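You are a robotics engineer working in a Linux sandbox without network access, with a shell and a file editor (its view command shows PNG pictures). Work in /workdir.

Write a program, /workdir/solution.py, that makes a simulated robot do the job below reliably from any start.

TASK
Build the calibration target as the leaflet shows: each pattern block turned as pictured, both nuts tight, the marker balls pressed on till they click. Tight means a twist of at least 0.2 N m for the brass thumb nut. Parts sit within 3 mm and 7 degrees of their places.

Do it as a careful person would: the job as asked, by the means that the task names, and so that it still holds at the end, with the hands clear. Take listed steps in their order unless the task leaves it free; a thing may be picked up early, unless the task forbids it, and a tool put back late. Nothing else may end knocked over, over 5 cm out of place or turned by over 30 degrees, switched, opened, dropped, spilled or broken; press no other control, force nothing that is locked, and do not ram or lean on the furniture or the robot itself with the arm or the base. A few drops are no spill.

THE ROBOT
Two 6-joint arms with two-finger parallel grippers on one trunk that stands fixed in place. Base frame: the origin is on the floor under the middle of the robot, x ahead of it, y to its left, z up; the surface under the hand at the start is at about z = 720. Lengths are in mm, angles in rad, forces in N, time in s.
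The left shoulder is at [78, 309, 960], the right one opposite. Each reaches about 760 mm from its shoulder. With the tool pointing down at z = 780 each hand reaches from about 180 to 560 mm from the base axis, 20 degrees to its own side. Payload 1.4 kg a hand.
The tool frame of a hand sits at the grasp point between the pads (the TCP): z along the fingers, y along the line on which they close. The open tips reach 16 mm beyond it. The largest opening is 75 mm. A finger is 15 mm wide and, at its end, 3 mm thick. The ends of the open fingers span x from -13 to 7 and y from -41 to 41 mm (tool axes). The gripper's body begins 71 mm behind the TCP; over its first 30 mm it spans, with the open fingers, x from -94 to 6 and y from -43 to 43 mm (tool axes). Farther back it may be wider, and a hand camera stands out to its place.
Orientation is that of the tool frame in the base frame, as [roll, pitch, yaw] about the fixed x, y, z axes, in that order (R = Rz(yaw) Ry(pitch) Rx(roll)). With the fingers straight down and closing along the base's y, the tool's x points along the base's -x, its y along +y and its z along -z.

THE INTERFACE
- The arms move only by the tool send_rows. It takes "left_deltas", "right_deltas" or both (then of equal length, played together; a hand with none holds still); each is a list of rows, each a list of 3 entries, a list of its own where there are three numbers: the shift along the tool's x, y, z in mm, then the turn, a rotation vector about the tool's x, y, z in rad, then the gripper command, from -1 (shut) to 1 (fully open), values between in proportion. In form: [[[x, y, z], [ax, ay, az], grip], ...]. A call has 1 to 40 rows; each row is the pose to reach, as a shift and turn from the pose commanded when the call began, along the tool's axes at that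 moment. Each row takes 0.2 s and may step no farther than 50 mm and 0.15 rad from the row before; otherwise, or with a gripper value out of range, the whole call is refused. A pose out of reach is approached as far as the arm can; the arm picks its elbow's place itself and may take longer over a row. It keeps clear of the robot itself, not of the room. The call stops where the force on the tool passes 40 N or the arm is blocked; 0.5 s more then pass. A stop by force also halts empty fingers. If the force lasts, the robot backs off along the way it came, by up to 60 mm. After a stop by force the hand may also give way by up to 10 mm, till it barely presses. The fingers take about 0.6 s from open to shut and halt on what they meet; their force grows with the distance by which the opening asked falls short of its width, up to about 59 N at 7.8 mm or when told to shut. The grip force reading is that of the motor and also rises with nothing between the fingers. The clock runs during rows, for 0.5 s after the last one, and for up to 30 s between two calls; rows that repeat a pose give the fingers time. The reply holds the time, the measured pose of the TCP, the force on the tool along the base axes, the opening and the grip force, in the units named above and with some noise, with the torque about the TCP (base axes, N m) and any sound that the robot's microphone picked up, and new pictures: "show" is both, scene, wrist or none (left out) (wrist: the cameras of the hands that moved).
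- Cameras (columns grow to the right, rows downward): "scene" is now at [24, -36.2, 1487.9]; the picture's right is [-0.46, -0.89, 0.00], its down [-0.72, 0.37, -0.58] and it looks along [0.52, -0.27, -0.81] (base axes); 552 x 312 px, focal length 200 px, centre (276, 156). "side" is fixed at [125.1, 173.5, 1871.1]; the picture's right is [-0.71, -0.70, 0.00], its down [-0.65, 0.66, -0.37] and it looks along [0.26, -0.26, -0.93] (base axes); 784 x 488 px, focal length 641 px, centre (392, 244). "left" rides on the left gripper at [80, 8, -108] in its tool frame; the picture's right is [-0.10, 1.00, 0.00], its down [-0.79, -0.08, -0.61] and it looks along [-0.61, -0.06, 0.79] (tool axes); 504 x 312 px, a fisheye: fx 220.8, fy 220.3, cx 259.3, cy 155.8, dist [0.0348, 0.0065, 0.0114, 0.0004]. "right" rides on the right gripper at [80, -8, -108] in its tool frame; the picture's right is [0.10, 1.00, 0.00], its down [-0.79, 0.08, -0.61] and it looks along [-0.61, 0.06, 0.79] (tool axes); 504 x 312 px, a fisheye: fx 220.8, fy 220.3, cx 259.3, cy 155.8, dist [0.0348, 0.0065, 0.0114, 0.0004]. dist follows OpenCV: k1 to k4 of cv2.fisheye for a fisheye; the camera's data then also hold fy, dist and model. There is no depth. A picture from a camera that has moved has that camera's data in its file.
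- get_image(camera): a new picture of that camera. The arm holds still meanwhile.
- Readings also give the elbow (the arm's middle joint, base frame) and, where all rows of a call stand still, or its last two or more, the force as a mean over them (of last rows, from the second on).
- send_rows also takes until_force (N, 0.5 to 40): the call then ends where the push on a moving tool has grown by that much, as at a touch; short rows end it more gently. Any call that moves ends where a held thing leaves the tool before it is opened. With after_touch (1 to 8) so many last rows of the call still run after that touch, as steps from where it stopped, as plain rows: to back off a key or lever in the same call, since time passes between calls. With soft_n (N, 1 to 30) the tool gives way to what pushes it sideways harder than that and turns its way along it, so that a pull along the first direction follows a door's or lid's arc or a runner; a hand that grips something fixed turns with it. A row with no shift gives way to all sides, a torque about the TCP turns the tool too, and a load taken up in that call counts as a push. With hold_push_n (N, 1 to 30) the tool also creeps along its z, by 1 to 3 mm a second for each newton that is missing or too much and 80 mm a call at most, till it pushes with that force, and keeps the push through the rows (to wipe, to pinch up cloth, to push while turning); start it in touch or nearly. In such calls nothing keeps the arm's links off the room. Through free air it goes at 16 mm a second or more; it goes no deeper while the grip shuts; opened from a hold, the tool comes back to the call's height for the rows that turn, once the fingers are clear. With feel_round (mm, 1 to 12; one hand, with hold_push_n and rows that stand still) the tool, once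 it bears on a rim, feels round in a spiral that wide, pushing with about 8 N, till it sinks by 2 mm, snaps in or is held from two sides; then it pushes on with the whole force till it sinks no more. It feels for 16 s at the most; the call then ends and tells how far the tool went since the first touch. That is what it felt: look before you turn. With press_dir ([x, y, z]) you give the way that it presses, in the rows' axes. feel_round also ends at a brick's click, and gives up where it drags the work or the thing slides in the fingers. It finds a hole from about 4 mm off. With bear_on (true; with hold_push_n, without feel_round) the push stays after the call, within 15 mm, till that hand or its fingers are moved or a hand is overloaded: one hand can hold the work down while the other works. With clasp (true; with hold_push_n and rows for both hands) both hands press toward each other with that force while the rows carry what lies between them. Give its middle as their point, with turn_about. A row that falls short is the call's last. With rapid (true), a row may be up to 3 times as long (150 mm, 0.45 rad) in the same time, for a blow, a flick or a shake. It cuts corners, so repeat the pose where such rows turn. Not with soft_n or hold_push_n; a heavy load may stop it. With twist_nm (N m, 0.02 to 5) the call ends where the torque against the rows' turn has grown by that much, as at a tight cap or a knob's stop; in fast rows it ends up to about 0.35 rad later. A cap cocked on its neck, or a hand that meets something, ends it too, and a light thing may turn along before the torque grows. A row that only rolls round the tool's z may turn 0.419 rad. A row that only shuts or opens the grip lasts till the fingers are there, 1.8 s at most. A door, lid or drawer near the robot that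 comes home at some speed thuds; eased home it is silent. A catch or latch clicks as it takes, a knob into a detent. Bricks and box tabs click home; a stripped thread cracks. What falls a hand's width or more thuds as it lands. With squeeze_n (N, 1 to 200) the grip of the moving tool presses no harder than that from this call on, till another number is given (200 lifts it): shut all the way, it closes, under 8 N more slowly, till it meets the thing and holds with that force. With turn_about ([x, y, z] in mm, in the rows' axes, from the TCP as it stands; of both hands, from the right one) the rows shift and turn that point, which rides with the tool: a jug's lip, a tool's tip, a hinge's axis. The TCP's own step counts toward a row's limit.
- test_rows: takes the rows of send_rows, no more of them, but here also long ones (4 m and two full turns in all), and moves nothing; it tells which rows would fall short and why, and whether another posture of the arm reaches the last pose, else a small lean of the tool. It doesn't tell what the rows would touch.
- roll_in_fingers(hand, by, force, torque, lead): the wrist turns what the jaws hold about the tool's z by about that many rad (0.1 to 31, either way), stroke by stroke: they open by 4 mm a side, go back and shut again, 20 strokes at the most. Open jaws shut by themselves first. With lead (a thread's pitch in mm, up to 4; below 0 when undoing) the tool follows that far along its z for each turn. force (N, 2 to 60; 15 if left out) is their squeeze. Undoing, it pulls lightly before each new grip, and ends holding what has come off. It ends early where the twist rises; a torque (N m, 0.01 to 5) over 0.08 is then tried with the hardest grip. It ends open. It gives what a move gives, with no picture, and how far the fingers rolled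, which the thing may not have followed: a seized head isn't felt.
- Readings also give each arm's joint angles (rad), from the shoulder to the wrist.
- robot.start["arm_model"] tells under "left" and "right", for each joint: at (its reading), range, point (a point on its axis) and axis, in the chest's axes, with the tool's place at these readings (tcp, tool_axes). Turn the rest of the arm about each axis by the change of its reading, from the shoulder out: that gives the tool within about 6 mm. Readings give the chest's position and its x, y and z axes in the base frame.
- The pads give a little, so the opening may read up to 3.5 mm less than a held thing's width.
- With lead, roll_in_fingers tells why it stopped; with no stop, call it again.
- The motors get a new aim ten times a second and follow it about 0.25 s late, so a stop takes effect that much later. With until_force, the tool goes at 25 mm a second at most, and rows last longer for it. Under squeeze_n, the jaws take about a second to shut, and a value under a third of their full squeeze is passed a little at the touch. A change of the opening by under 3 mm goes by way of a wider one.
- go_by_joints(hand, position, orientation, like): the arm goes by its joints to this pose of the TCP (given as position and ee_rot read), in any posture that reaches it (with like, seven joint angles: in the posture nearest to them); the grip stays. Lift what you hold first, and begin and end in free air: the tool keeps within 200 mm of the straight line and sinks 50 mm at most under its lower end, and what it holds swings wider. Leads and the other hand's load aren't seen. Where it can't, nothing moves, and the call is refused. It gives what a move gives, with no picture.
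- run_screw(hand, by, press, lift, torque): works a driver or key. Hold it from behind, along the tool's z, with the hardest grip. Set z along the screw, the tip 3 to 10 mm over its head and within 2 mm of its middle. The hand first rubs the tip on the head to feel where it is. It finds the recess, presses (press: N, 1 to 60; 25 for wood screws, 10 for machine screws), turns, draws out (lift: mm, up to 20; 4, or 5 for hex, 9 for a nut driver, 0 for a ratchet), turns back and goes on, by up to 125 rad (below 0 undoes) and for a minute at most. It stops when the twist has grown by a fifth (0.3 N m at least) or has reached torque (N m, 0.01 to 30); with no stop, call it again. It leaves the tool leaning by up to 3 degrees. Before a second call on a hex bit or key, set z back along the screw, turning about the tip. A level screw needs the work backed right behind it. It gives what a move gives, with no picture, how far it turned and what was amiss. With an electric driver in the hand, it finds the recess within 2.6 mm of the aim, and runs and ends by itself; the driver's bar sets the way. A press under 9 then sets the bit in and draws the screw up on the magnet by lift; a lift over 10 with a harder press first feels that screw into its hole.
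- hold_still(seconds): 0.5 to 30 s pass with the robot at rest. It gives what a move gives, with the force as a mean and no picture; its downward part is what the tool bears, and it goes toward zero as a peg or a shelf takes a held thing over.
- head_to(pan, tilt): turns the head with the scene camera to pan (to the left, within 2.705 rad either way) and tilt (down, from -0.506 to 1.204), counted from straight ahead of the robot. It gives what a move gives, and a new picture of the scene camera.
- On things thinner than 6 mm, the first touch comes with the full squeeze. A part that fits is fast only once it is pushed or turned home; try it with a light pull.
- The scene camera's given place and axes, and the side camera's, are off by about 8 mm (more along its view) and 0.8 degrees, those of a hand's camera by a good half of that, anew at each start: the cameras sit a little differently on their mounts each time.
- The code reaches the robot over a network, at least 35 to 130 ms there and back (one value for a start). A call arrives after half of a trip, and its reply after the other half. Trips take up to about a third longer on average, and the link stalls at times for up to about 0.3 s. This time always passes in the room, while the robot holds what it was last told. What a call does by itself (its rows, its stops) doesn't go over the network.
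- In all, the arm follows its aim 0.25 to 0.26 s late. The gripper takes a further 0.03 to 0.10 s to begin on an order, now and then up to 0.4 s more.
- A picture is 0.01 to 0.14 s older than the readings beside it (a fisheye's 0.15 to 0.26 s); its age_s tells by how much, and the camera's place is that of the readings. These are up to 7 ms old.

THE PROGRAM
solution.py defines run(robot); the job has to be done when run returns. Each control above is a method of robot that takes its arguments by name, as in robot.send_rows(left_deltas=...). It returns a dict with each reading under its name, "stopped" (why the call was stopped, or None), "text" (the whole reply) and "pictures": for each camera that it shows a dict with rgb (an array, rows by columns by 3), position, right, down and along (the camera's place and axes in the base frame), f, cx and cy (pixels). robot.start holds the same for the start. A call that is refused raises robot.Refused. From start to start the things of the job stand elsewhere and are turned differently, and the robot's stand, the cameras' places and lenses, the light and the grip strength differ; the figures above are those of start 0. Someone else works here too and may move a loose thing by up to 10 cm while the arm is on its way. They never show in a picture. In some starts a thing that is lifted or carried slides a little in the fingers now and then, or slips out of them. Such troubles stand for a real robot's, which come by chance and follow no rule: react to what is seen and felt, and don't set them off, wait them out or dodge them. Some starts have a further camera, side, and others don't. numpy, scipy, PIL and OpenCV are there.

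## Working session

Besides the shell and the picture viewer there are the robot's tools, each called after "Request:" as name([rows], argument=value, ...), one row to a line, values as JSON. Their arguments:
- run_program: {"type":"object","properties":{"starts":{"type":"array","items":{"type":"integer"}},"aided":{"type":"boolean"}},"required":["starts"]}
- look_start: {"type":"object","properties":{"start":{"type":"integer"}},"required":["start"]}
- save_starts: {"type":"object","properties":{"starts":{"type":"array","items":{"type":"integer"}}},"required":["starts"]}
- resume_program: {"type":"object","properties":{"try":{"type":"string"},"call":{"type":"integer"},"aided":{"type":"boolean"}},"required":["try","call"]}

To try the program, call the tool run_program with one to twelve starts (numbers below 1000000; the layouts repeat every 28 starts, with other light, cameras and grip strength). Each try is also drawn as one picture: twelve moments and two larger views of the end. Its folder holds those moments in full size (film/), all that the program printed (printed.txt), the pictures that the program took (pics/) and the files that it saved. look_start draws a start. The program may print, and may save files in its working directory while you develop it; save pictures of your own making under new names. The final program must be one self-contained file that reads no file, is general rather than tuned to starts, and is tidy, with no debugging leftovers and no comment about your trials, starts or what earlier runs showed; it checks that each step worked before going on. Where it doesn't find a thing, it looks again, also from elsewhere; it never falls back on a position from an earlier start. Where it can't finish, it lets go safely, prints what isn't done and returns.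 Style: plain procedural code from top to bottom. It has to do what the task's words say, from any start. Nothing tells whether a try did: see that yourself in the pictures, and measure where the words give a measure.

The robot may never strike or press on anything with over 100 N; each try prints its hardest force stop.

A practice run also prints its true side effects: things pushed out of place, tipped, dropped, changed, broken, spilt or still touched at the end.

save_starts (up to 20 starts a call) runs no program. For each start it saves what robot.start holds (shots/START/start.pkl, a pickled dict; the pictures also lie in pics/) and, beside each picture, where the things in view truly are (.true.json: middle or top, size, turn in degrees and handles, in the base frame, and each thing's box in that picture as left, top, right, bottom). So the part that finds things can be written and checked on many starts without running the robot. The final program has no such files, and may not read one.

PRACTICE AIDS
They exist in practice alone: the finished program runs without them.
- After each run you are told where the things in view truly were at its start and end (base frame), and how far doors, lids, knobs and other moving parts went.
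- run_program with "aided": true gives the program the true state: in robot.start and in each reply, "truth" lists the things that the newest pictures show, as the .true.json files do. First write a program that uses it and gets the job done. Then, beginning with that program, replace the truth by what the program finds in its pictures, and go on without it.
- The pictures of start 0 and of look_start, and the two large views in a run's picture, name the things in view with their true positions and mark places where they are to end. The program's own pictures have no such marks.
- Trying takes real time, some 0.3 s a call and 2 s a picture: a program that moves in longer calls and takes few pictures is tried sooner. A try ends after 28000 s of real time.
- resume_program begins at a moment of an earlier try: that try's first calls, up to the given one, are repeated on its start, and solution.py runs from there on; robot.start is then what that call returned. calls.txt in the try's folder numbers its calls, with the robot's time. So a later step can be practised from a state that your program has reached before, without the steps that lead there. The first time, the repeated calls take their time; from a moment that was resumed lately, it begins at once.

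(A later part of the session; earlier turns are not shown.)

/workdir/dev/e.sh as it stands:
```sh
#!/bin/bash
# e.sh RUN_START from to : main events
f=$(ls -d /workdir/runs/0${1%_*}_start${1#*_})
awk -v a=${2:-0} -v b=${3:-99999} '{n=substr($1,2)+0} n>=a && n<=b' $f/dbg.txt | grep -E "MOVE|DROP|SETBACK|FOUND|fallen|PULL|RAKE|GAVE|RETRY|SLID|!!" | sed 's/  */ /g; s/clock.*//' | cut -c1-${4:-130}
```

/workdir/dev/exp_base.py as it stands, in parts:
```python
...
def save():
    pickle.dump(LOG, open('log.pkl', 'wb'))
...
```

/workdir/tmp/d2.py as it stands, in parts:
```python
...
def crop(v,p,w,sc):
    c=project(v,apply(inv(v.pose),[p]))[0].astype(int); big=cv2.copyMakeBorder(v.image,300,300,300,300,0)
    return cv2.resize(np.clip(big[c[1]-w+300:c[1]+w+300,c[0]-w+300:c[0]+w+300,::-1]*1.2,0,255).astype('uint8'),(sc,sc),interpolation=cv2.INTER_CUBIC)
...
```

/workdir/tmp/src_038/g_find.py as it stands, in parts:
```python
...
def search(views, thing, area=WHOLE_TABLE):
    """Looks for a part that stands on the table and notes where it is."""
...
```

Request:
run_program(starts=[235,236,237,238,239,240,241,242,243,244,245,246])

```text
start 235: the program ran to its end; ended at 1834 s after 870 calls; force stops 0; side effects: none; picture: runs/038_start235/film.png
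truly, at the start (base frame, mm): green pattern block middle [338.0, -123.0, 732.0], turned -112.0 degrees; white pattern block middle [507.0, -364.0, 732.0], turned 132.0 degrees; orange pattern block middle [357.0, -353.0, 732.0], turned 41.0 degrees; purple pattern block middle [446.0, -353.0, 732.0], turned -75.0 degrees; yellow pattern block middle [602.0, -313.0, 732.0], turned -143.0 degrees; striped scale bar middle [452.0, -62.0, 727.0], turned -95.0 degrees; round bubble level middle [401.0, -164.0, 729.0], turned 88.0 degrees; blue marker post middle [447.0, 283.0, 773.0], turned 16.0 degrees; red marker post middle [418.0, 385.0, 761.0], turned 16.0 degrees; black marker post middle [475.0, 181.0, 786.0], turned 16.0 degrees; red marker post middle [432.0, 334.0, 761.0], turned 16.0 degrees; blue marker post middle [461.0, 232.0, 773.0], turned 16.0 degrees; brass thumb nut middle [540.0, -288.0, 728.0], turned 103.0 degrees; brass thumb nut middle [456.0, -277.0, 728.0], turned -22.0 degrees; marker ball middle [357.0, 368.0, 744.0], turned 16.0 degrees; marker ball middle [371.0, 317.0, 744.0], turned 16.0 degrees
truly, at the end (base frame, mm): green pattern block middle [381.0, 82.0, 746.0], turned -91.0 degrees; white pattern block middle [380.0, 35.0, 746.0], turned -91.0 degrees; orange pattern block middle [379.0, -11.0, 746.0], turned -91.0 degrees; purple pattern block middle [378.0, -56.0, 746.0], turned -91.0 degrees; yellow pattern block middle [377.0, -102.0, 746.0], turned -91.0 degrees; striped scale bar middle [428.0, -11.0, 741.0], turned -91.0 degrees; round bubble level middle [498.0, -41.0, 743.0], turned 102.0 degrees; blue marker post middle [483.0, 91.0, 777.0], turned -16.0 degrees; red marker post middle [504.0, 47.0, 765.0],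 turned -31.0 degrees; black marker post middle [483.0, 3.0, 790.0], turned -2.0 degrees; red marker post middle [478.0, -79.0, 765.0], turned -32.0 degrees; blue marker post middle [501.0, -119.0, 777.0], turned -16.0 degrees; brass thumb nut middle [427.0, -100.0, 755.0], turned 103.0 degrees; brass thumb nut middle [431.0, 76.0, 755.0], turned -8.0 degrees; marker ball middle [483.0, 3.0, 854.0], turned -31.0 degrees; marker ball middle [478.0, -79.0, 804.0], turned -31.0 degrees
setback: a part has moved
setback: the block doesn't sit right

start 236: the program ran to its end; ended at 1797 s after 859 calls; force stops 0; side effects: none; picture: runs/038_start236/film.png
truly, at the start (base frame, mm): green pattern block middle [315.0, -207.0, 732.0], turned 104.0 degrees; white pattern block middle [613.0, -278.0, 732.0], turned 11.0 degrees; orange pattern block middle [537.0, -229.0, 732.0], turned 101.0 degrees; purple pattern block middle [377.0, -108.0, 732.0], turned -76.0 degrees; yellow pattern block middle [456.0, -318.0, 732.0], turned 98.0 degrees; striped scale bar middle [283.0, 2.0, 727.0], turned -64.0 degrees; round bubble level middle [462.0, -231.0, 729.0], turned -120.0 degrees; blue marker post middle [428.0, 288.0, 773.0], turned 7.0 degrees; red marker post middle [415.0, 393.0, 761.0], turned 7.0 degrees; black marker post middle [442.0, 183.0, 786.0], turned 7.0 degrees; red marker post middle [422.0, 341.0, 761.0], turned 7.0 degrees; blue marker post middle [435.0, 235.0, 773.0], turned 7.0 degrees; brass thumb nut middle [624.0, -187.0, 728.0], turned -161.0 degrees; brass thumb nut middle [413.0, -47.0, 728.0], turned 79.0 degrees; marker ball middle [351.0, 385.0, 744.0], turned 7.0 degrees; marker ball middle [358.0, 332.0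, 744.0], turned 7.0 degrees
truly, at the end (base frame, mm): green pattern block middle [397.0, 83.0, 746.0], turned -91.0 degrees; white pattern block middle [396.0, 38.0, 746.0], turned -92.0 degrees; orange pattern block middle [395.0, -9.0, 746.0], turned -92.0 degrees; purple pattern block middle [394.0, -54.0, 746.0], turned -92.0 degrees; yellow pattern block middle [393.0, -101.0, 746.0], turned -91.0 degrees; striped scale bar middle [445.0, -9.0, 741.0], turned -91.0 degrees; round bubble level middle [514.0, -40.0, 743.0], turned -106.0 degrees; blue marker post middle [500.0, 93.0, 777.0], turned -16.0 degrees; red marker post middle [494.0, -77.0, 765.0], turned -45.0 degrees; black marker post middle [500.0, 5.0, 790.0], turned -1.0 degrees; red marker post middle [521.0, 48.0, 765.0], turned -31.0 degrees; blue marker post middle [517.0, -118.0, 777.0], turned -15.0 degrees; brass thumb nut middle [443.0, -98.0, 755.0], turned 179.0 degrees; brass thumb nut middle [447.0, 78.0, 755.0], turned 105.0 degrees; marker ball middle [494.0, -77.0, 804.0], turned -76.0 degrees; marker ball middle [500.0, 93.0, 829.0], turned -46.0 degrees
setback: the white bar has moved

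start 237: the program ran to its end; ended at 1783 s after 867 calls; force stops 0; side effects: none; picture: runs/038_start237/film.png
truly, at the start (base frame, mm): green pattern block middle [496.0, -134.0, 732.0], turned -32.0 degrees; white pattern block middle [586.0, -255.0, 732.0], turned 178.0 degrees; orange pattern block middle [450.0, -227.0, 732.0], turned 101.0 degrees; purple pattern block middle [472.0, -45.0, 732.0], turned -100.0 degrees; yellow pattern block middle [577.0, -125.0, 732.0], turned 1.0 degrees; striped scale bar middle [391.0, 91.0, 727.0], turned -150.0 degrees; round bubble level middle [525.0, -200.0, 729.0], turned 115.0 degrees; blue marker post middle [504.0, 299.0, 773.0], turned -2.0 degrees; red marker post middle [509.0, 405.0, 761.0], turned -2.0 degrees; black marker post middle [500.0, 193.0, 786.0], turned -2.0 degrees; red marker post middle [507.0, 352.0, 761.0], turned -2.0 degrees; blue marker post middle [502.0, 246.0, 773.0], turned -2.0 degrees; brass thumb nut middle [396.0, -194.0, 728.0], turned 124.0 degrees; brass thumb nut middle [634.0, -179.0, 728.0], turned -50.0 degrees; marker ball middle [445.0, 407.0, 744.0], turned -2.0 degrees; marker ball middle [443.0, 354.0, 744.0], turned -2.0 degrees
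truly, at the end (base frame, mm): green pattern block middle [373.0, 72.0, 746.0], turned -86.0 degrees; white pattern block middle [375.0, 26.0, 746.0], turned -86.0 degrees; orange pattern block middle [378.0, -20.0, 746.0], turned -86.0 degrees; purple pattern block middle [381.0, -66.0, 746.0], turned -87.0 degrees; yellow pattern block middle [384.0, -111.0, 746.0], turned -87.0 degrees; striped scale bar middle [428.0, -16.0, 741.0], turned 94.0 degrees; round bubble level middle [500.0, -40.0, 743.0], turned 132.0 degrees; blue marker post middle [474.0, 90.0, 777.0], turned -27.0 degrees; red marker post middle [499.0, 48.0, 765.0], turned -40.0 degrees; black marker post middle [482.0, 2.0, 790.0], turned -30.0 degrees; red marker post middle [483.0, -80.0, 765.0], turned -55.0 degrees; blue marker post middle [509.0, -118.0, 777.0], turned -42.0 degrees; brass thumb nut middle [434.0, -105.0, 755.0], turned 110.0 degrees; brass thumb nut middle [423.0, 71.0, 755.0], turned -48.0 degrees; marker ball middle [482.0, 2.0, 854.0], turned -57.0 degrees; marker ball middle [483.0, -80.0, 804.0], turned -56.0 degrees

start 238: the program ran to its end; ended at 1650 s after 813 calls; force stops 0; side effects: none; picture: runs/038_start238/film.png
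truly, at the start (base frame, mm): green pattern block middle [315.0, -360.0, 732.0], turned 127.0 degrees; white pattern block middle [434.0, -318.0, 732.0], turned -172.0 degrees; orange pattern block middle [262.0, -480.0, 732.0], turned -21.0 degrees; purple pattern block middle [597.0, -330.0, 732.0], turned -143.0 degrees; yellow pattern block middle [486.0, -376.0, 732.0], turned 86.0 degrees; striped scale bar middle [324.0, -140.0, 727.0], turned -41.0 degrees; round bubble level middle [307.0, -266.0, 729.0], turned 135.0 degrees; blue marker post middle [571.0, 131.0, 773.0], turned -18.0 degrees; red marker post middle [605.0, 232.0, 761.0], turned -18.0 degrees; black marker post middle [538.0, 30.0, 786.0], turned -18.0 degrees; red marker post middle [588.0, 181.0, 761.0], turned -18.0 degrees; blue marker post middle [555.0, 81.0, 773.0], turned -18.0 degrees; brass thumb nut middle [254.0, -399.0, 728.0], turned -15.0 degrees; brass thumb nut middle [568.0, -397.0, 728.0], turned 174.0 degrees; marker ball middle [544.0, 252.0, 744.0], turned -18.0 degrees; marker ball middle [527.0, 201.0, 744.0], turned -18.0 degrees
truly, at the end (base frame, mm): green pattern block middle [372.0, -50.0, 746.0], turned -90.0 degrees; white pattern block middle [373.0, -95.0, 746.0], turned -89.0 degrees; orange pattern block middle [374.0, -142.0, 746.0], turned -90.0 degrees; purple pattern block middle [375.0, -188.0, 746.0], turned -89.0 degrees; yellow pattern block middle [375.0, -234.0, 746.0], turned -89.0 degrees; striped scale bar middle [423.0, -140.0, 741.0], turned 91.0 degrees; round bubble level middle [494.0, -168.0, 743.0], turned 77.0 degrees; blue marker post middle [475.0, -36.0, 777.0], turned -44.0 degrees; red marker post middle [497.0, -80.0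, 765.0], turned -61.0 degrees; black marker post middle [478.0, -124.0, 790.0], turned -44.0 degrees; red marker post middle [475.0, -206.0, 765.0], turned -59.0 degrees; blue marker post middle [500.0, -246.0, 777.0], turned -14.0 degrees; brass thumb nut middle [423.0, -53.0, 755.0], turned 62.0 degrees; brass thumb nut middle [425.0, -229.0, 755.0], turned 174.0 degrees; marker ball middle [475.0, -36.0, 829.0], turned -59.0 degrees; marker ball middle [497.0, -80.0, 804.0], turned -44.0 degrees
setback: the lime level has moved

start 239: the program ran to its end; ended at 1853 s after 889 calls; force stops 0; side effects: none; picture: runs/038_start239/film.png
truly, at the start (base frame, mm): green pattern block middle [478.0, -461.0, 732.0], turned -13.0 degrees; white pattern block middle [409.0, -224.0, 732.0], turned -58.0 degrees; orange pattern block middle [471.0, -300.0, 732.0], turned -94.0 degrees; purple pattern block middle [333.0, -423.0, 732.0], turned -101.0 degrees; yellow pattern block middle [583.0, -291.0, 732.0], turned 157.0 degrees; striped scale bar middle [447.0, -56.0, 727.0], turned -92.0 degrees; round bubble level middle [345.0, -110.0, 729.0], turned -164.0 degrees; blue marker post middle [533.0, 219.0, 773.0], turned -32.0 degrees; red marker post middle [590.0, 308.0, 761.0], turned -32.0 degrees; black marker post middle [476.0, 129.0, 786.0], turned -32.0 degrees; red marker post middle [561.0, 264.0, 761.0], turned -32.0 degrees; blue marker post middle [505.0, 174.0, 773.0], turned -32.0 degrees; brass thumb nut middle [337.0, -45.0, 728.0], turned -107.0 degrees; brass thumb nut middle [394.0, -295.0, 728.0], turned 19.0 degrees; marker ball middle [536.0, 343.0, 744.0], turned -32.0 degrees; marker ball middle [507.0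, 298.0, 744.0], turned -32.0 degrees
truly, at the end (base frame, mm): green pattern block middle [383.0, 30.0, 746.0], turned -90.0 degrees; white pattern block middle [382.0, -16.0, 746.0], turned -91.0 degrees; orange pattern block middle [381.0, -62.0, 746.0], turned -90.0 degrees; purple pattern block middle [381.0, -108.0, 746.0], turned -90.0 degrees; yellow pattern block middle [381.0, -154.0, 746.0], turned -91.0 degrees; striped scale bar middle [431.0, -62.0, 741.0], turned -90.0 degrees; round bubble level middle [502.0, -90.0, 743.0], turned 165.0 degrees; blue marker post middle [485.0, 41.0, 777.0], turned -45.0 degrees; red marker post middle [506.0, -3.0, 765.0], turned -61.0 degrees; black marker post middle [486.0, -47.0, 790.0], turned -60.0 degrees; red marker post middle [482.0, -129.0, 765.0], turned -76.0 degrees; blue marker post middle [505.0, -169.0, 777.0], turned -61.0 degrees; brass thumb nut middle [432.0, 26.0, 755.0], turned -120.0 degrees; brass thumb nut middle [431.0, -150.0, 755.0], turned 3.0 degrees; marker ball middle [485.0, 41.0, 829.0], turned -60.0 degrees; marker ball middle [482.0, -129.0, 804.0], turned -75.0 degrees

start 240: the program ran to its end; ended at 1729 s after 895 calls; force stops 0; side effects: none; picture: runs/038_start240/film.png
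truly, at the start (base frame, mm): green pattern block middle [282.0, -343.0, 732.0], turned 135.0 degrees; white pattern block middle [525.0, -190.0, 732.0], turned -70.0 degrees; orange pattern block middle [370.0, -27.0, 732.0], turned 94.0 degrees; purple pattern block middle [389.0, -203.0, 732.0], turned -165.0 degrees; yellow pattern block middle [466.0, -177.0, 732.0], turned -82.0 degrees; striped scale bar middle [264.0, 89.0, 727.0], turned -127.0 degrees; round bubble level middle [397.0, -281.0, 729.0], turned -137.0 degrees; blue marker post middle [541.0, 284.0, 773.0], turned -7.0 degrees; red marker post middle [554.0, 389.0, 761.0], turned -7.0 degrees; black marker post middle [529.0, 178.0, 786.0], turned -7.0 degrees; red marker post middle [547.0, 336.0, 761.0], turned -7.0 degrees; blue marker post middle [535.0, 231.0, 773.0], turned -7.0 degrees; brass thumb nut middle [613.0, -274.0, 728.0], turned 98.0 degrees; brass thumb nut middle [458.0, -312.0, 728.0], turned -6.0 degrees; marker ball middle [490.0, 396.0, 744.0], turned -7.0 degrees; marker ball middle [484.0, 344.0, 744.0], turned -7.0 degrees
truly, at the end (base frame, mm): green pattern block middle [389.0, 88.0, 746.0], turned -92.0 degrees; white pattern block middle [387.0, 42.0, 746.0], turned -92.0 degrees; orange pattern block middle [386.0, -4.0, 746.0], turned -92.0 degrees; purple pattern block middle [384.0, -51.0, 746.0], turned -92.0 degrees; yellow pattern block middle [383.0, -96.0, 746.0], turned -92.0 degrees; striped scale bar middle [437.0, -6.0, 741.0], turned -92.0 degrees; round bubble level middle [505.0, -37.0, 743.0], turned -109.0 degrees; blue marker post middle [506.0, -115.0, 777.0], turned -48.0 degrees; red marker post middle [512.0, 51.0, 765.0], turned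 -46.0 degrees; black marker post middle [491.0, 8.0, 790.0], turned -17.0 degrees; red marker post middle [484.0, -74.0, 765.0], turned -62.0 degrees; blue marker post middle [491.0, 96.0, 777.0], turned -32.0 degrees; brass thumb nut middle [439.0, 82.0, 755.0], turned 112.0 degrees; brass thumb nut middle [433.0, -94.0, 755.0], turned 8.0 degrees; marker ball middle [512.0, 51.0, 804.0], turned -47.0 degrees; marker ball middle [491.0, 8.0, 854.0], turned -47.0 degrees
setback: the brass nut has moved

start 241: the program ran to its end; ended at 1788 s after 831 calls; force stops 0; side effects: none; picture: runs/038_start241/film.png
truly, at the start (base frame, mm): green pattern block middle [461.0, -144.0, 732.0], turned -45.0 degrees; white pattern block middle [369.0, -79.0, 732.0], turned 139.0 degrees; orange pattern block middle [477.0, -325.0, 732.0], turned -148.0 degrees; purple pattern block middle [321.0, -194.0, 732.0], turned -31.0 degrees; yellow pattern block middle [675.0, -379.0, 732.0], turned -153.0 degrees; striped scale bar middle [614.0, 243.0, 727.0], turned 66.0 degrees; round bubble level middle [554.0, -350.0, 729.0], turned -5.0 degrees; blue marker post middle [476.0, 245.0, 773.0], turned 19.0 degrees; red marker post middle [441.0, 344.0, 761.0], turned 19.0 degrees; black marker post middle [512.0, 145.0, 786.0], turned 19.0 degrees; red marker post middle [459.0, 295.0, 761.0], turned 19.0 degrees; blue marker post middle [494.0, 195.0, 773.0], turned 19.0 degrees; brass thumb nut middle [461.0, -258.0, 728.0], turned -9.0 degrees; brass thumb nut middle [641.0, -228.0, 728.0], turned -164.0 degrees; marker ball middle [381.0, 323.0, 744.0], turned 19.0 degrees; marker ball middle [398.0, 273.0, 744.0], turned 19.0 degrees
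truly, at the end (base frame, mm): green pattern block middle [377.0, 39.0, 746.0], turned -93.0 degrees; white pattern block middle [375.0, -7.0, 746.0], turned -92.0 degrees; orange pattern block middle [372.0, -53.0, 746.0], turned -93.0 degrees; purple pattern block middle [371.0, -98.0, 746.0], turned -93.0 degrees; yellow pattern block middle [369.0, -144.0, 746.0], turned -93.0 degrees; striped scale bar middle [423.0, -54.0, 741.0], turned -92.0 degrees; round bubble level middle [492.0, -86.0, 743.0], turned 21.0 degrees; blue marker post middle [492.0, -164.0, 777.0], turned -32.0 degrees; red marker post middle [500.0, 1.0, 765.0], turned -18.0 degrees; black marker post middle [478.0, -42.0, 790.0], turned 13.0 degrees; red marker post middle [470.0, -124.0, 765.0], turned -32.0 degrees; blue marker post middle [480.0, 46.0, 777.0], turned -2.0 degrees; brass thumb nut middle [427.0, 33.0, 755.0], turned 3.0 degrees; brass thumb nut middle [419.0, -143.0, 755.0], turned -163.0 degrees; marker ball middle [470.0, -124.0, 804.0], turned -32.0 degrees; marker ball middle [478.0, -42.0, 854.0], turned -3.0 degrees

start 242: the program ran to its end; ended at 1827 s after 878 calls; force stops 0; side effects: none; picture: runs/038_start242/film.png
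truly, at the start (base frame, mm): green pattern block middle [366.0, -202.0, 732.0], turned -107.0 degrees; white pattern block middle [375.0, -477.0, 732.0], turned 72.0 degrees; orange pattern block middle [603.0, -327.0, 732.0], turned -80.0 degrees; purple pattern block middle [424.0, -395.0, 732.0], turned 126.0 degrees; yellow pattern block middle [632.0, -414.0, 732.0], turned 23.0 degrees; striped scale bar middle [463.0, -69.0, 727.0], turned -91.0 degrees; round bubble level middle [724.0, -335.0, 729.0], turned 1.0 degrees; blue marker post middle [510.0, 194.0, 773.0], turned -28.0 degrees; red marker post middle [560.0, 288.0, 761.0], turned -28.0 degrees; black marker post middle [460.0, 101.0, 786.0], turned -28.0 degrees; red marker post middle [535.0, 241.0, 761.0], turned -28.0 degrees; blue marker post middle [485.0, 148.0, 773.0], turned -28.0 degrees; brass thumb nut middle [448.0, -233.0, 728.0], turned -42.0 degrees; brass thumb nut middle [545.0, -353.0, 728.0], turned -48.0 degrees; marker ball middle [504.0, 318.0, 744.0], turned -28.0 degrees; marker ball middle [479.0, 271.0, 744.0], turned -28.0 degrees
truly, at the end (base frame, mm): green pattern block middle [379.0, -45.0, 746.0], turned -91.0 degrees; white pattern block middle [379.0, -91.0, 746.0], turned -91.0 degrees; orange pattern block middle [379.0, -136.0, 746.0], turned -91.0 degrees; purple pattern block middle [378.0, -183.0, 746.0], turned -90.0 degrees; yellow pattern block middle [378.0, -228.0, 746.0], turned -91.0 degrees; striped scale bar middle [429.0, -136.0, 741.0], turned -90.0 degrees; round bubble level middle [499.0, -166.0, 743.0], turned 17.0 degrees; blue marker post middle [482.0, -34.0, 777.0], turned -46.0 degrees; red marker post middle [503.0, -78.0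, 765.0], turned -76.0 degrees; black marker post middle [483.0, -121.0, 790.0], turned -45.0 degrees; red marker post middle [478.0, -203.0, 765.0], turned -76.0 degrees; blue marker post middle [502.0, -244.0, 777.0], turned -60.0 degrees; brass thumb nut middle [428.0, -225.0, 755.0], turned -71.0 degrees; brass thumb nut middle [429.0, -49.0, 755.0], turned -45.0 degrees; marker ball middle [482.0, -34.0, 829.0], turned -75.0 degrees; marker ball middle [503.0, -78.0, 804.0], turned -60.0 degrees
setback: the white bar has moved

start 243: the program ran to its end; ended at 1825 s after 912 calls; force stops 0; side effects: none; picture: runs/038_start243/film.png
truly, at the start (base frame, mm): green pattern block middle [490.0, -243.0, 732.0], turned -55.0 degrees; white pattern block middle [497.0, -478.0, 732.0], turned 116.0 degrees; orange pattern block middle [479.0, -344.0, 732.0], turned 108.0 degrees; purple pattern block middle [606.0, -355.0, 732.0], turned 73.0 degrees; yellow pattern block middle [404.0, -351.0, 732.0], turned 166.0 degrees; striped scale bar middle [416.0, 50.0, 727.0], turned -5.0 degrees; round bubble level middle [408.0, -92.0, 729.0], turned 33.0 degrees; blue marker post middle [504.0, 225.0, 773.0], turned -19.0 degrees; red marker post middle [539.0, 325.0, 761.0], turned -19.0 degrees; black marker post middle [469.0, 125.0, 786.0], turned -19.0 degrees; red marker post middle [521.0, 275.0, 761.0], turned -19.0 degrees; blue marker post middle [487.0, 175.0, 773.0], turned -19.0 degrees; brass thumb nut middle [733.0, -443.0, 728.0], turned -118.0 degrees; brass thumb nut middle [716.0, -320.0, 728.0], turned -89.0 degrees; marker ball middle [478.0, 346.0, 744.0], turned -19.0 degrees; marker ball middle [461.0, 296.0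, 744.0], turned -19.0 degrees
truly, at the end (base frame, mm): green pattern block middle [385.0, -38.0, 746.0], turned -91.0 degrees; white pattern block middle [386.0, -84.0, 746.0], turned -90.0 degrees; orange pattern block middle [385.0, -130.0, 746.0], turned -90.0 degrees; purple pattern block middle [385.0, -176.0, 746.0], turned -91.0 degrees; yellow pattern block middle [385.0, -222.0, 746.0], turned -91.0 degrees; striped scale bar middle [435.0, -129.0, 741.0], turned 90.0 degrees; round bubble level middle [505.0, -158.0, 743.0], turned 17.0 degrees; blue marker post middle [488.0, -26.0, 777.0], turned -45.0 degrees; red marker post middle [510.0, -70.0, 765.0], turned -60.0 degrees; black marker post middle [490.0, -114.0, 790.0], turned -30.0 degrees; red marker post middle [485.0, -196.0, 765.0], turned -59.0 degrees; blue marker post middle [509.0, -237.0, 777.0], turned -43.0 degrees; brass thumb nut middle [435.0, -218.0, 755.0], turned -119.0 degrees; brass thumb nut middle [436.0, -42.0, 755.0], turned -89.0 degrees; marker ball middle [488.0, -26.0, 829.0], turned -60.0 degrees; marker ball middle [490.0, -114.0, 854.0], turned -60.0 degrees

start 244: the program ran to its end; ended at 1673 s after 800 calls; force stops 0; side effects: none; picture: runs/038_start244/film.png
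truly, at the start (base frame, mm): green pattern block middle [484.0, -339.0, 732.0], turned -66.0 degrees; white pattern block middle [609.0, -259.0, 732.0], turned -104.0 degrees; orange pattern block middle [286.0, -229.0, 732.0], turned 169.0 degrees; purple pattern block middle [597.0, -413.0, 732.0], turned -88.0 degrees; yellow pattern block middle [279.0, -28.0, 732.0], turned 69.0 degrees; striped scale bar middle [402.0, -141.0, 727.0], turned -85.0 degrees; round bubble level middle [535.0, -243.0, 729.0], turned -97.0 degrees; blue marker post middle [438.0, 300.0, 773.0], turned 20.0 degrees; red marker post middle [402.0, 399.0, 761.0], turned 20.0 degrees; black marker post middle [474.0, 200.0, 786.0], turned 20.0 degrees; red marker post middle [420.0, 349.0, 761.0], turned 20.0 degrees; blue marker post middle [456.0, 250.0, 773.0], turned 20.0 degrees; brass thumb nut middle [368.0, -343.0, 728.0], turned -4.0 degrees; brass thumb nut middle [390.0, -292.0, 728.0], turned 88.0 degrees; marker ball middle [342.0, 378.0, 744.0], turned 20.0 degrees; marker ball middle [360.0, 328.0, 744.0], turned 20.0 degrees
truly, at the end (base frame, mm): green pattern block middle [371.0, 72.0, 746.0], turned -91.0 degrees; white pattern block middle [371.0, 26.0, 746.0], turned -91.0 degrees; orange pattern block middle [370.0, -20.0, 746.0], turned -91.0 degrees; purple pattern block middle [370.0, -66.0, 746.0], turned -91.0 degrees; yellow pattern block middle [368.0, -112.0, 746.0], turned -91.0 degrees; striped scale bar middle [420.0, -20.0, 741.0], turned -91.0 degrees; round bubble level middle [490.0, -49.0, 743.0], turned -67.0 degrees; blue marker post middle [492.0, -128.0, 777.0], turned -31.0 degrees; red marker post middle [495.0, 38.0, 765.0],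 turned -31.0 degrees; black marker post middle [474.0, -6.0, 790.0], turned 0.0 degrees; red marker post middle [469.0, -88.0, 765.0], turned -31.0 degrees; blue marker post middle [473.0, 82.0, 777.0], turned -1.0 degrees; brass thumb nut middle [421.0, 67.0, 755.0], turned 13.0 degrees; brass thumb nut middle [419.0, -109.0, 755.0], turned 87.0 degrees; marker ball middle [492.0, -128.0, 829.0], turned -76.0 degrees; marker ball middle [473.0, 82.0, 829.0], turned -16.0 degrees
setback: the green block has moved
setback: the block doesn't sit right

start 245: the program ran to its end; ended at 1702 s after 819 calls; force stops 0; side effects: none; picture: runs/038_start245/film.png
truly, at the start (base frame, mm): green pattern block middle [451.0, -160.0, 732.0], turned 84.0 degrees; white pattern block middle [392.0, -106.0, 732.0], turned 74.0 degrees; orange pattern block middle [421.0, -220.0, 732.0], turned -26.0 degrees; purple pattern block middle [445.0, -482.0, 732.0], turned 73.0 degrees; yellow pattern block middle [549.0, -352.0, 732.0], turned -61.0 degrees; striped scale bar middle [311.0, -337.0, 727.0], turned -156.0 degrees; round bubble level middle [585.0, -462.0, 729.0], turned -168.0 degrees; blue marker post middle [463.0, 152.0, 773.0], turned 10.0 degrees; red marker post middle [445.0, 256.0, 761.0], turned 10.0 degrees; black marker post middle [481.0, 47.0, 786.0], turned 10.0 degrees; red marker post middle [454.0, 204.0, 761.0], turned 10.0 degrees; blue marker post middle [472.0, 99.0, 773.0], turned 10.0 degrees; brass thumb nut middle [616.0, -352.0, 728.0], turned 75.0 degrees; brass thumb nut middle [379.0, -516.0, 728.0], turned -177.0 degrees; marker ball middle [382.0, 245.0, 744.0], turned 10.0 degrees; marker ball middle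 [391.0, 193.0, 744.0], turned 10.0 degrees
truly, at the end (base frame, mm): green pattern block middle [380.0, -84.0, 746.0], turned -91.0 degrees; white pattern block middle [380.0, -130.0, 746.0], turned -91.0 degrees; orange pattern block middle [379.0, -176.0, 746.0], turned -91.0 degrees; purple pattern block middle [378.0, -222.0, 746.0], turned -91.0 degrees; yellow pattern block middle [377.0, -268.0, 746.0], turned -91.0 degrees; striped scale bar middle [428.0, -176.0, 741.0], turned -91.0 degrees; round bubble level middle [498.0, -206.0, 743.0], turned -138.0 degrees; blue marker post middle [482.0, -74.0, 777.0], turned -16.0 degrees; red marker post middle [503.0, -118.0, 765.0], turned -32.0 degrees; black marker post middle [482.0, -162.0, 790.0], turned -16.0 degrees; red marker post middle [478.0, -243.0, 765.0], turned -16.0 degrees; blue marker post middle [501.0, -284.0, 777.0], turned 0.0 degrees; brass thumb nut middle [427.0, -265.0, 755.0], turned 46.0 degrees; brass thumb nut middle [430.0, -89.0, 755.0], turned -145.0 degrees; marker ball middle [482.0, -74.0, 829.0], turned -16.0 degrees; marker ball middle [482.0, -162.0, 854.0], turned -30.0 degrees

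start 246: the program ran to its end; ended at 1663 s after 794 calls; force stops 0; side effects: none; picture: runs/038_start246/film.png
truly, at the start (base frame, mm): green pattern block middle [521.0, -368.0, 732.0], turned -153.0 degrees; white pattern block middle [383.0, -224.0, 732.0], turned 68.0 degrees; orange pattern block middle [331.0, 77.0, 732.0], turned 36.0 degrees; purple pattern block middle [487.0, -273.0, 732.0], turned -83.0 degrees; yellow pattern block middle [633.0, -257.0, 732.0], turned -115.0 degrees; striped scale bar middle [420.0, -10.0, 727.0], turned -93.0 degrees; round bubble level middle [620.0, -173.0, 729.0], turned 139.0 degrees; blue marker post middle [486.0, 303.0, 773.0], turned 29.0 degrees; red marker post middle [433.0, 395.0, 761.0], turned 29.0 degrees; black marker post middle [538.0, 210.0, 786.0], turned 29.0 degrees; red marker post middle [459.0, 349.0, 761.0], turned 29.0 degrees; blue marker post middle [512.0, 257.0, 773.0], turned 29.0 degrees; brass thumb nut middle [400.0, -280.0, 728.0], turned 116.0 degrees; brass thumb nut middle [414.0, -361.0, 728.0], turned 142.0 degrees; marker ball middle [378.0, 364.0, 744.0], turned 29.0 degrees; marker ball middle [404.0, 317.0, 744.0], turned 29.0 degrees
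truly, at the end (base frame, mm): green pattern block middle [384.0, 81.0, 746.0], turned -92.0 degrees; white pattern block middle [383.0, 35.0, 746.0], turned -91.0 degrees; orange pattern block middle [382.0, -11.0, 746.0], turned -91.0 degrees; purple pattern block middle [381.0, -57.0, 746.0], turned -92.0 degrees; yellow pattern block middle [379.0, -103.0, 746.0], turned -92.0 degrees; striped scale bar middle [432.0, -13.0, 741.0], turned -92.0 degrees; round bubble level middle [501.0, -41.0, 743.0], turned 152.0 degrees; blue marker post middle [503.0, -120.0, 777.0], turned -16.0 degrees; red marker post middle [481.0, -80.0, 765.0], turned -31.0 degrees; black marker post middle [487.0, 2.0, 790.0], turned 14.0 degrees; red marker post middle [508.0, 46.0, 765.0], turned -1.0 degrees; blue marker post middle [487.0, 90.0, 777.0], turned -1.0 degrees; brass thumb nut middle [430.0, -100.0, 755.0], turned 115.0 degrees; brass thumb nut middle [434.0, 76.0, 755.0], turned 173.0 degrees; marker ball middle [487.0, 90.0, 829.0], turned -16.0 degrees; marker ball middle [487.0, 2.0, 854.0], turned -1.0 degrees
setback: the block doesn't sit right
```

```bash
cd /workdir; ls runs/038_start235 runs/038_start235/film; ls runs/038_start235/pics | tail -4; tail -5 runs/038_start235/calls.txt | cut -c1-250; grep -c snap runs/038_start*/calls.txt; cat runs/038_start235/printed.txt
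```

```text
runs/038_start235:
calls.txt
film
film.png
pics
printed.txt
solution.py

runs/038_start235/film:
00_0s.png
01_40s.png
02_133s.png
03_214s.png
04_304s.png
05_423s.png
06_660s.png
07_913s.png
08_1130s.png
09_1326s.png
10_1635s.png
11_1834s.png
922_left.json
922_left.png
924_left.json
924_left.png
866 1823.6 s get_image
867 1824.6 s send_rows
868 1825.7 s send_rows
869 1828.5 s send_rows
870 1833.8 s send_rows
runs/038_start235/calls.txt:0
runs/038_start236/calls.txt:0
runs/038_start237/calls.txt:0
runs/038_start238/calls.txt:0
runs/038_start239/calls.txt:0
runs/038_start240/calls.txt:0
runs/038_start241/calls.txt:0
runs/038_start242/calls.txt:0
runs/038_start243/calls.txt:0
runs/038_start244/calls.txt:0
runs/038_start245/calls.txt:0
runs/038_start246/calls.txt:0
setback: a part has moved
setback: the block doesn't sit right
```

View /workdir/runs/038_start235/film.png

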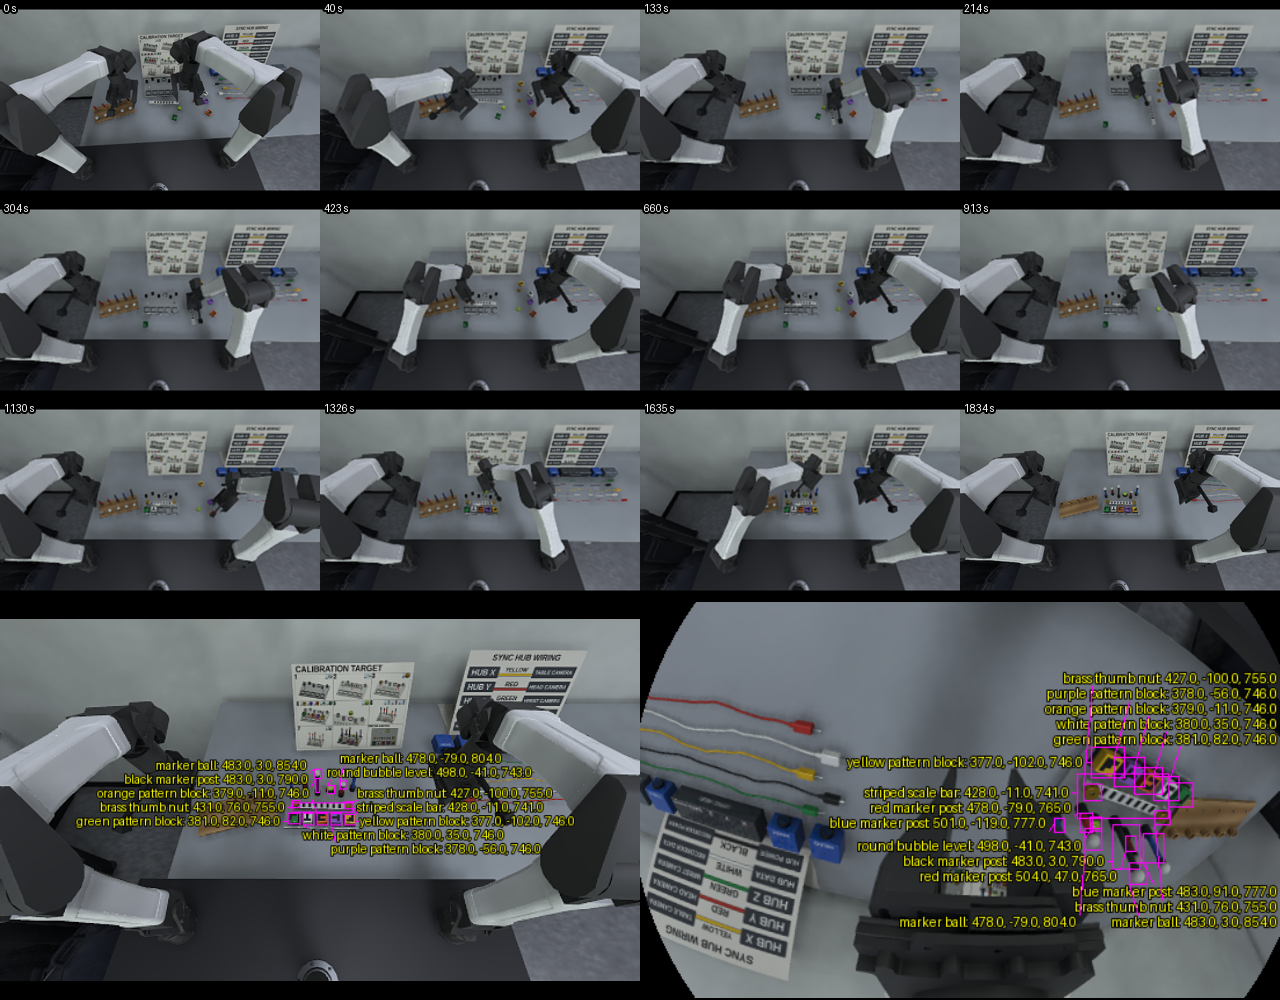

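```bash
cd /workdir && python3 -c "
from PIL import Image
print(Image.open('runs/038_start235/film.png').size, Image.open('runs/038_start235/film/11_1834s.png').size)"
```

```text
(1280, 1000) (640, 400)
```

```bash
cd /workdir && cat > dev/ends.py <<'E'
"""ends.py RUN : last hand picture + final scene crop of each try -> tmp/v.png"""
import sys,glob,re
from PIL import Image, ImageDraw
ds=sorted(glob.glob(f'runs/0{sys.argv[1]}_start*')); W,H=400,250; out=Image.new('RGB',(W*4,H*((len(ds)+3)//4)))
for i,d in enumerate(ds):
    if sys.argv[2:]:
        im=Image.open(sorted(glob.glob(d+'/film/*'))[-1]).crop((220,135,428,265)).resize((W,H),Image.LANCZOS)
    else:
        f=max(glob.glob(d+'/pics/*.png'),key=lambda f:int(re.search(r'pics/(\d+)',f)[1])); im=Image.open(f).crop((52,0,452,250))
    ImageDraw.Draw(im).text((3,3),d[-3:],fill='yellow'); out.paste(im,(i%4*W,i//4*H))
out.save('tmp/v.png')
E
python3 dev/ends.py 38 s
```

```text
(no output)
```

View /workdir/tmp/v.png

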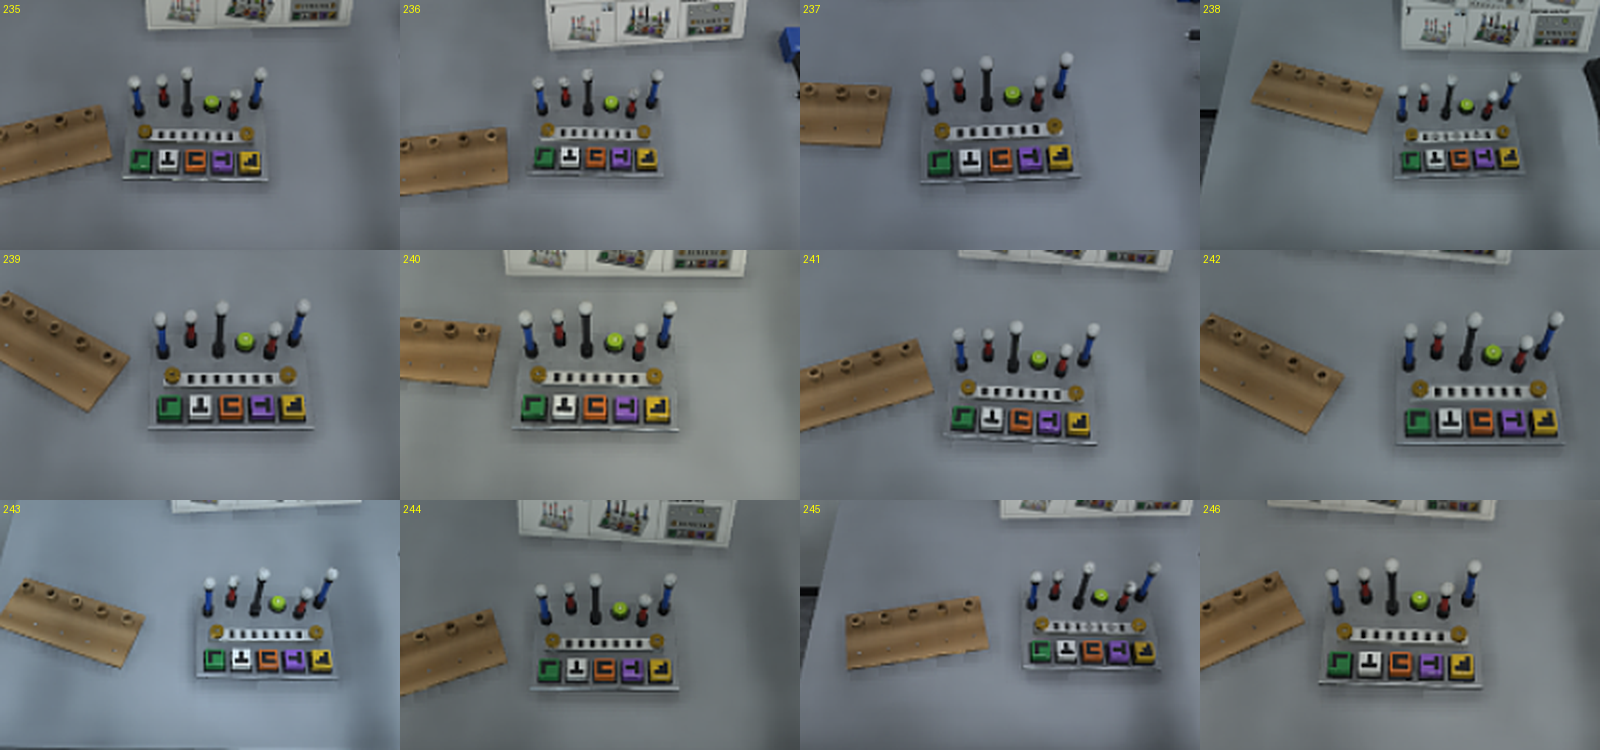

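```bash
cd /workdir; grep -B1 "doesn't sit right" runs/03[3-7]_*/dbg.txt | grep -v "^--" | sed 's/runs.//; s/.dbg.txt//; s/  */ /g' | cut -c1-120; echo; grep -h " sits " runs/03[3-7]_*/dbg.txt | awk '{split($3,a,"/"); print int(a[1]*20)/20}' | sort -n | uniq -c; grep -A40 "doesn't sit right" runs/037_start229/dbg.txt | grep -m2 "FOUND\|MOVE" | cut -c1-150; dev/e.sh 37_229 240 300 | grep -A3 "sit right"
```

```text
033_start201-#455 sits 0.68/89 [-0.1 0.1 -1. -0.5 0.5 0.2]
033_start201:#455 SETBACK the block doesn't sit right
035_start213-#1354 sits 0.44/45 [-0. 0. -2.2 -2.1 1.1 0. ]
035_start213:#1354 SETBACK the post doesn't sit right
035_start216-#454 sits 0.73/85 [-0.1 0.2 -1.4 -0. 0.3 0. ]
035_start216:#454 SETBACK the block doesn't sit right
035_start217-#1387 sits 0.30/29 [ 0.3 -0.4 0. 1.3 0.8 0. ]
035_start217:#1387 SETBACK the post doesn't sit right
036_start227-#459 sits 0.75/83 [-0. 0. -1.2 0.1 0.5 -0.3]
036_start227:#459 SETBACK the block doesn't sit right
037_start229-#314 sits 0.69/94 [-0. 0.2 -0.9 -0.7 0.7 0. ]
037_start229:#314 SETBACK the block doesn't sit right

      1 0.3
      1 0.4
      2 0.65
      1 0.7
      9 0.75
     19 0.8
     24 0.85
     72 0.9
    126 0.95
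    116 1
#321 FOUND block [388.4 -64.  734.    0.    0.   -0.2] off 1.4
#321 MOVE block purple right 0.14 tilt 16 [ 384.9 -343.5 -100.8] -> [ 387.9 -111.1  734. ] clock 656.4 cpu 100
```

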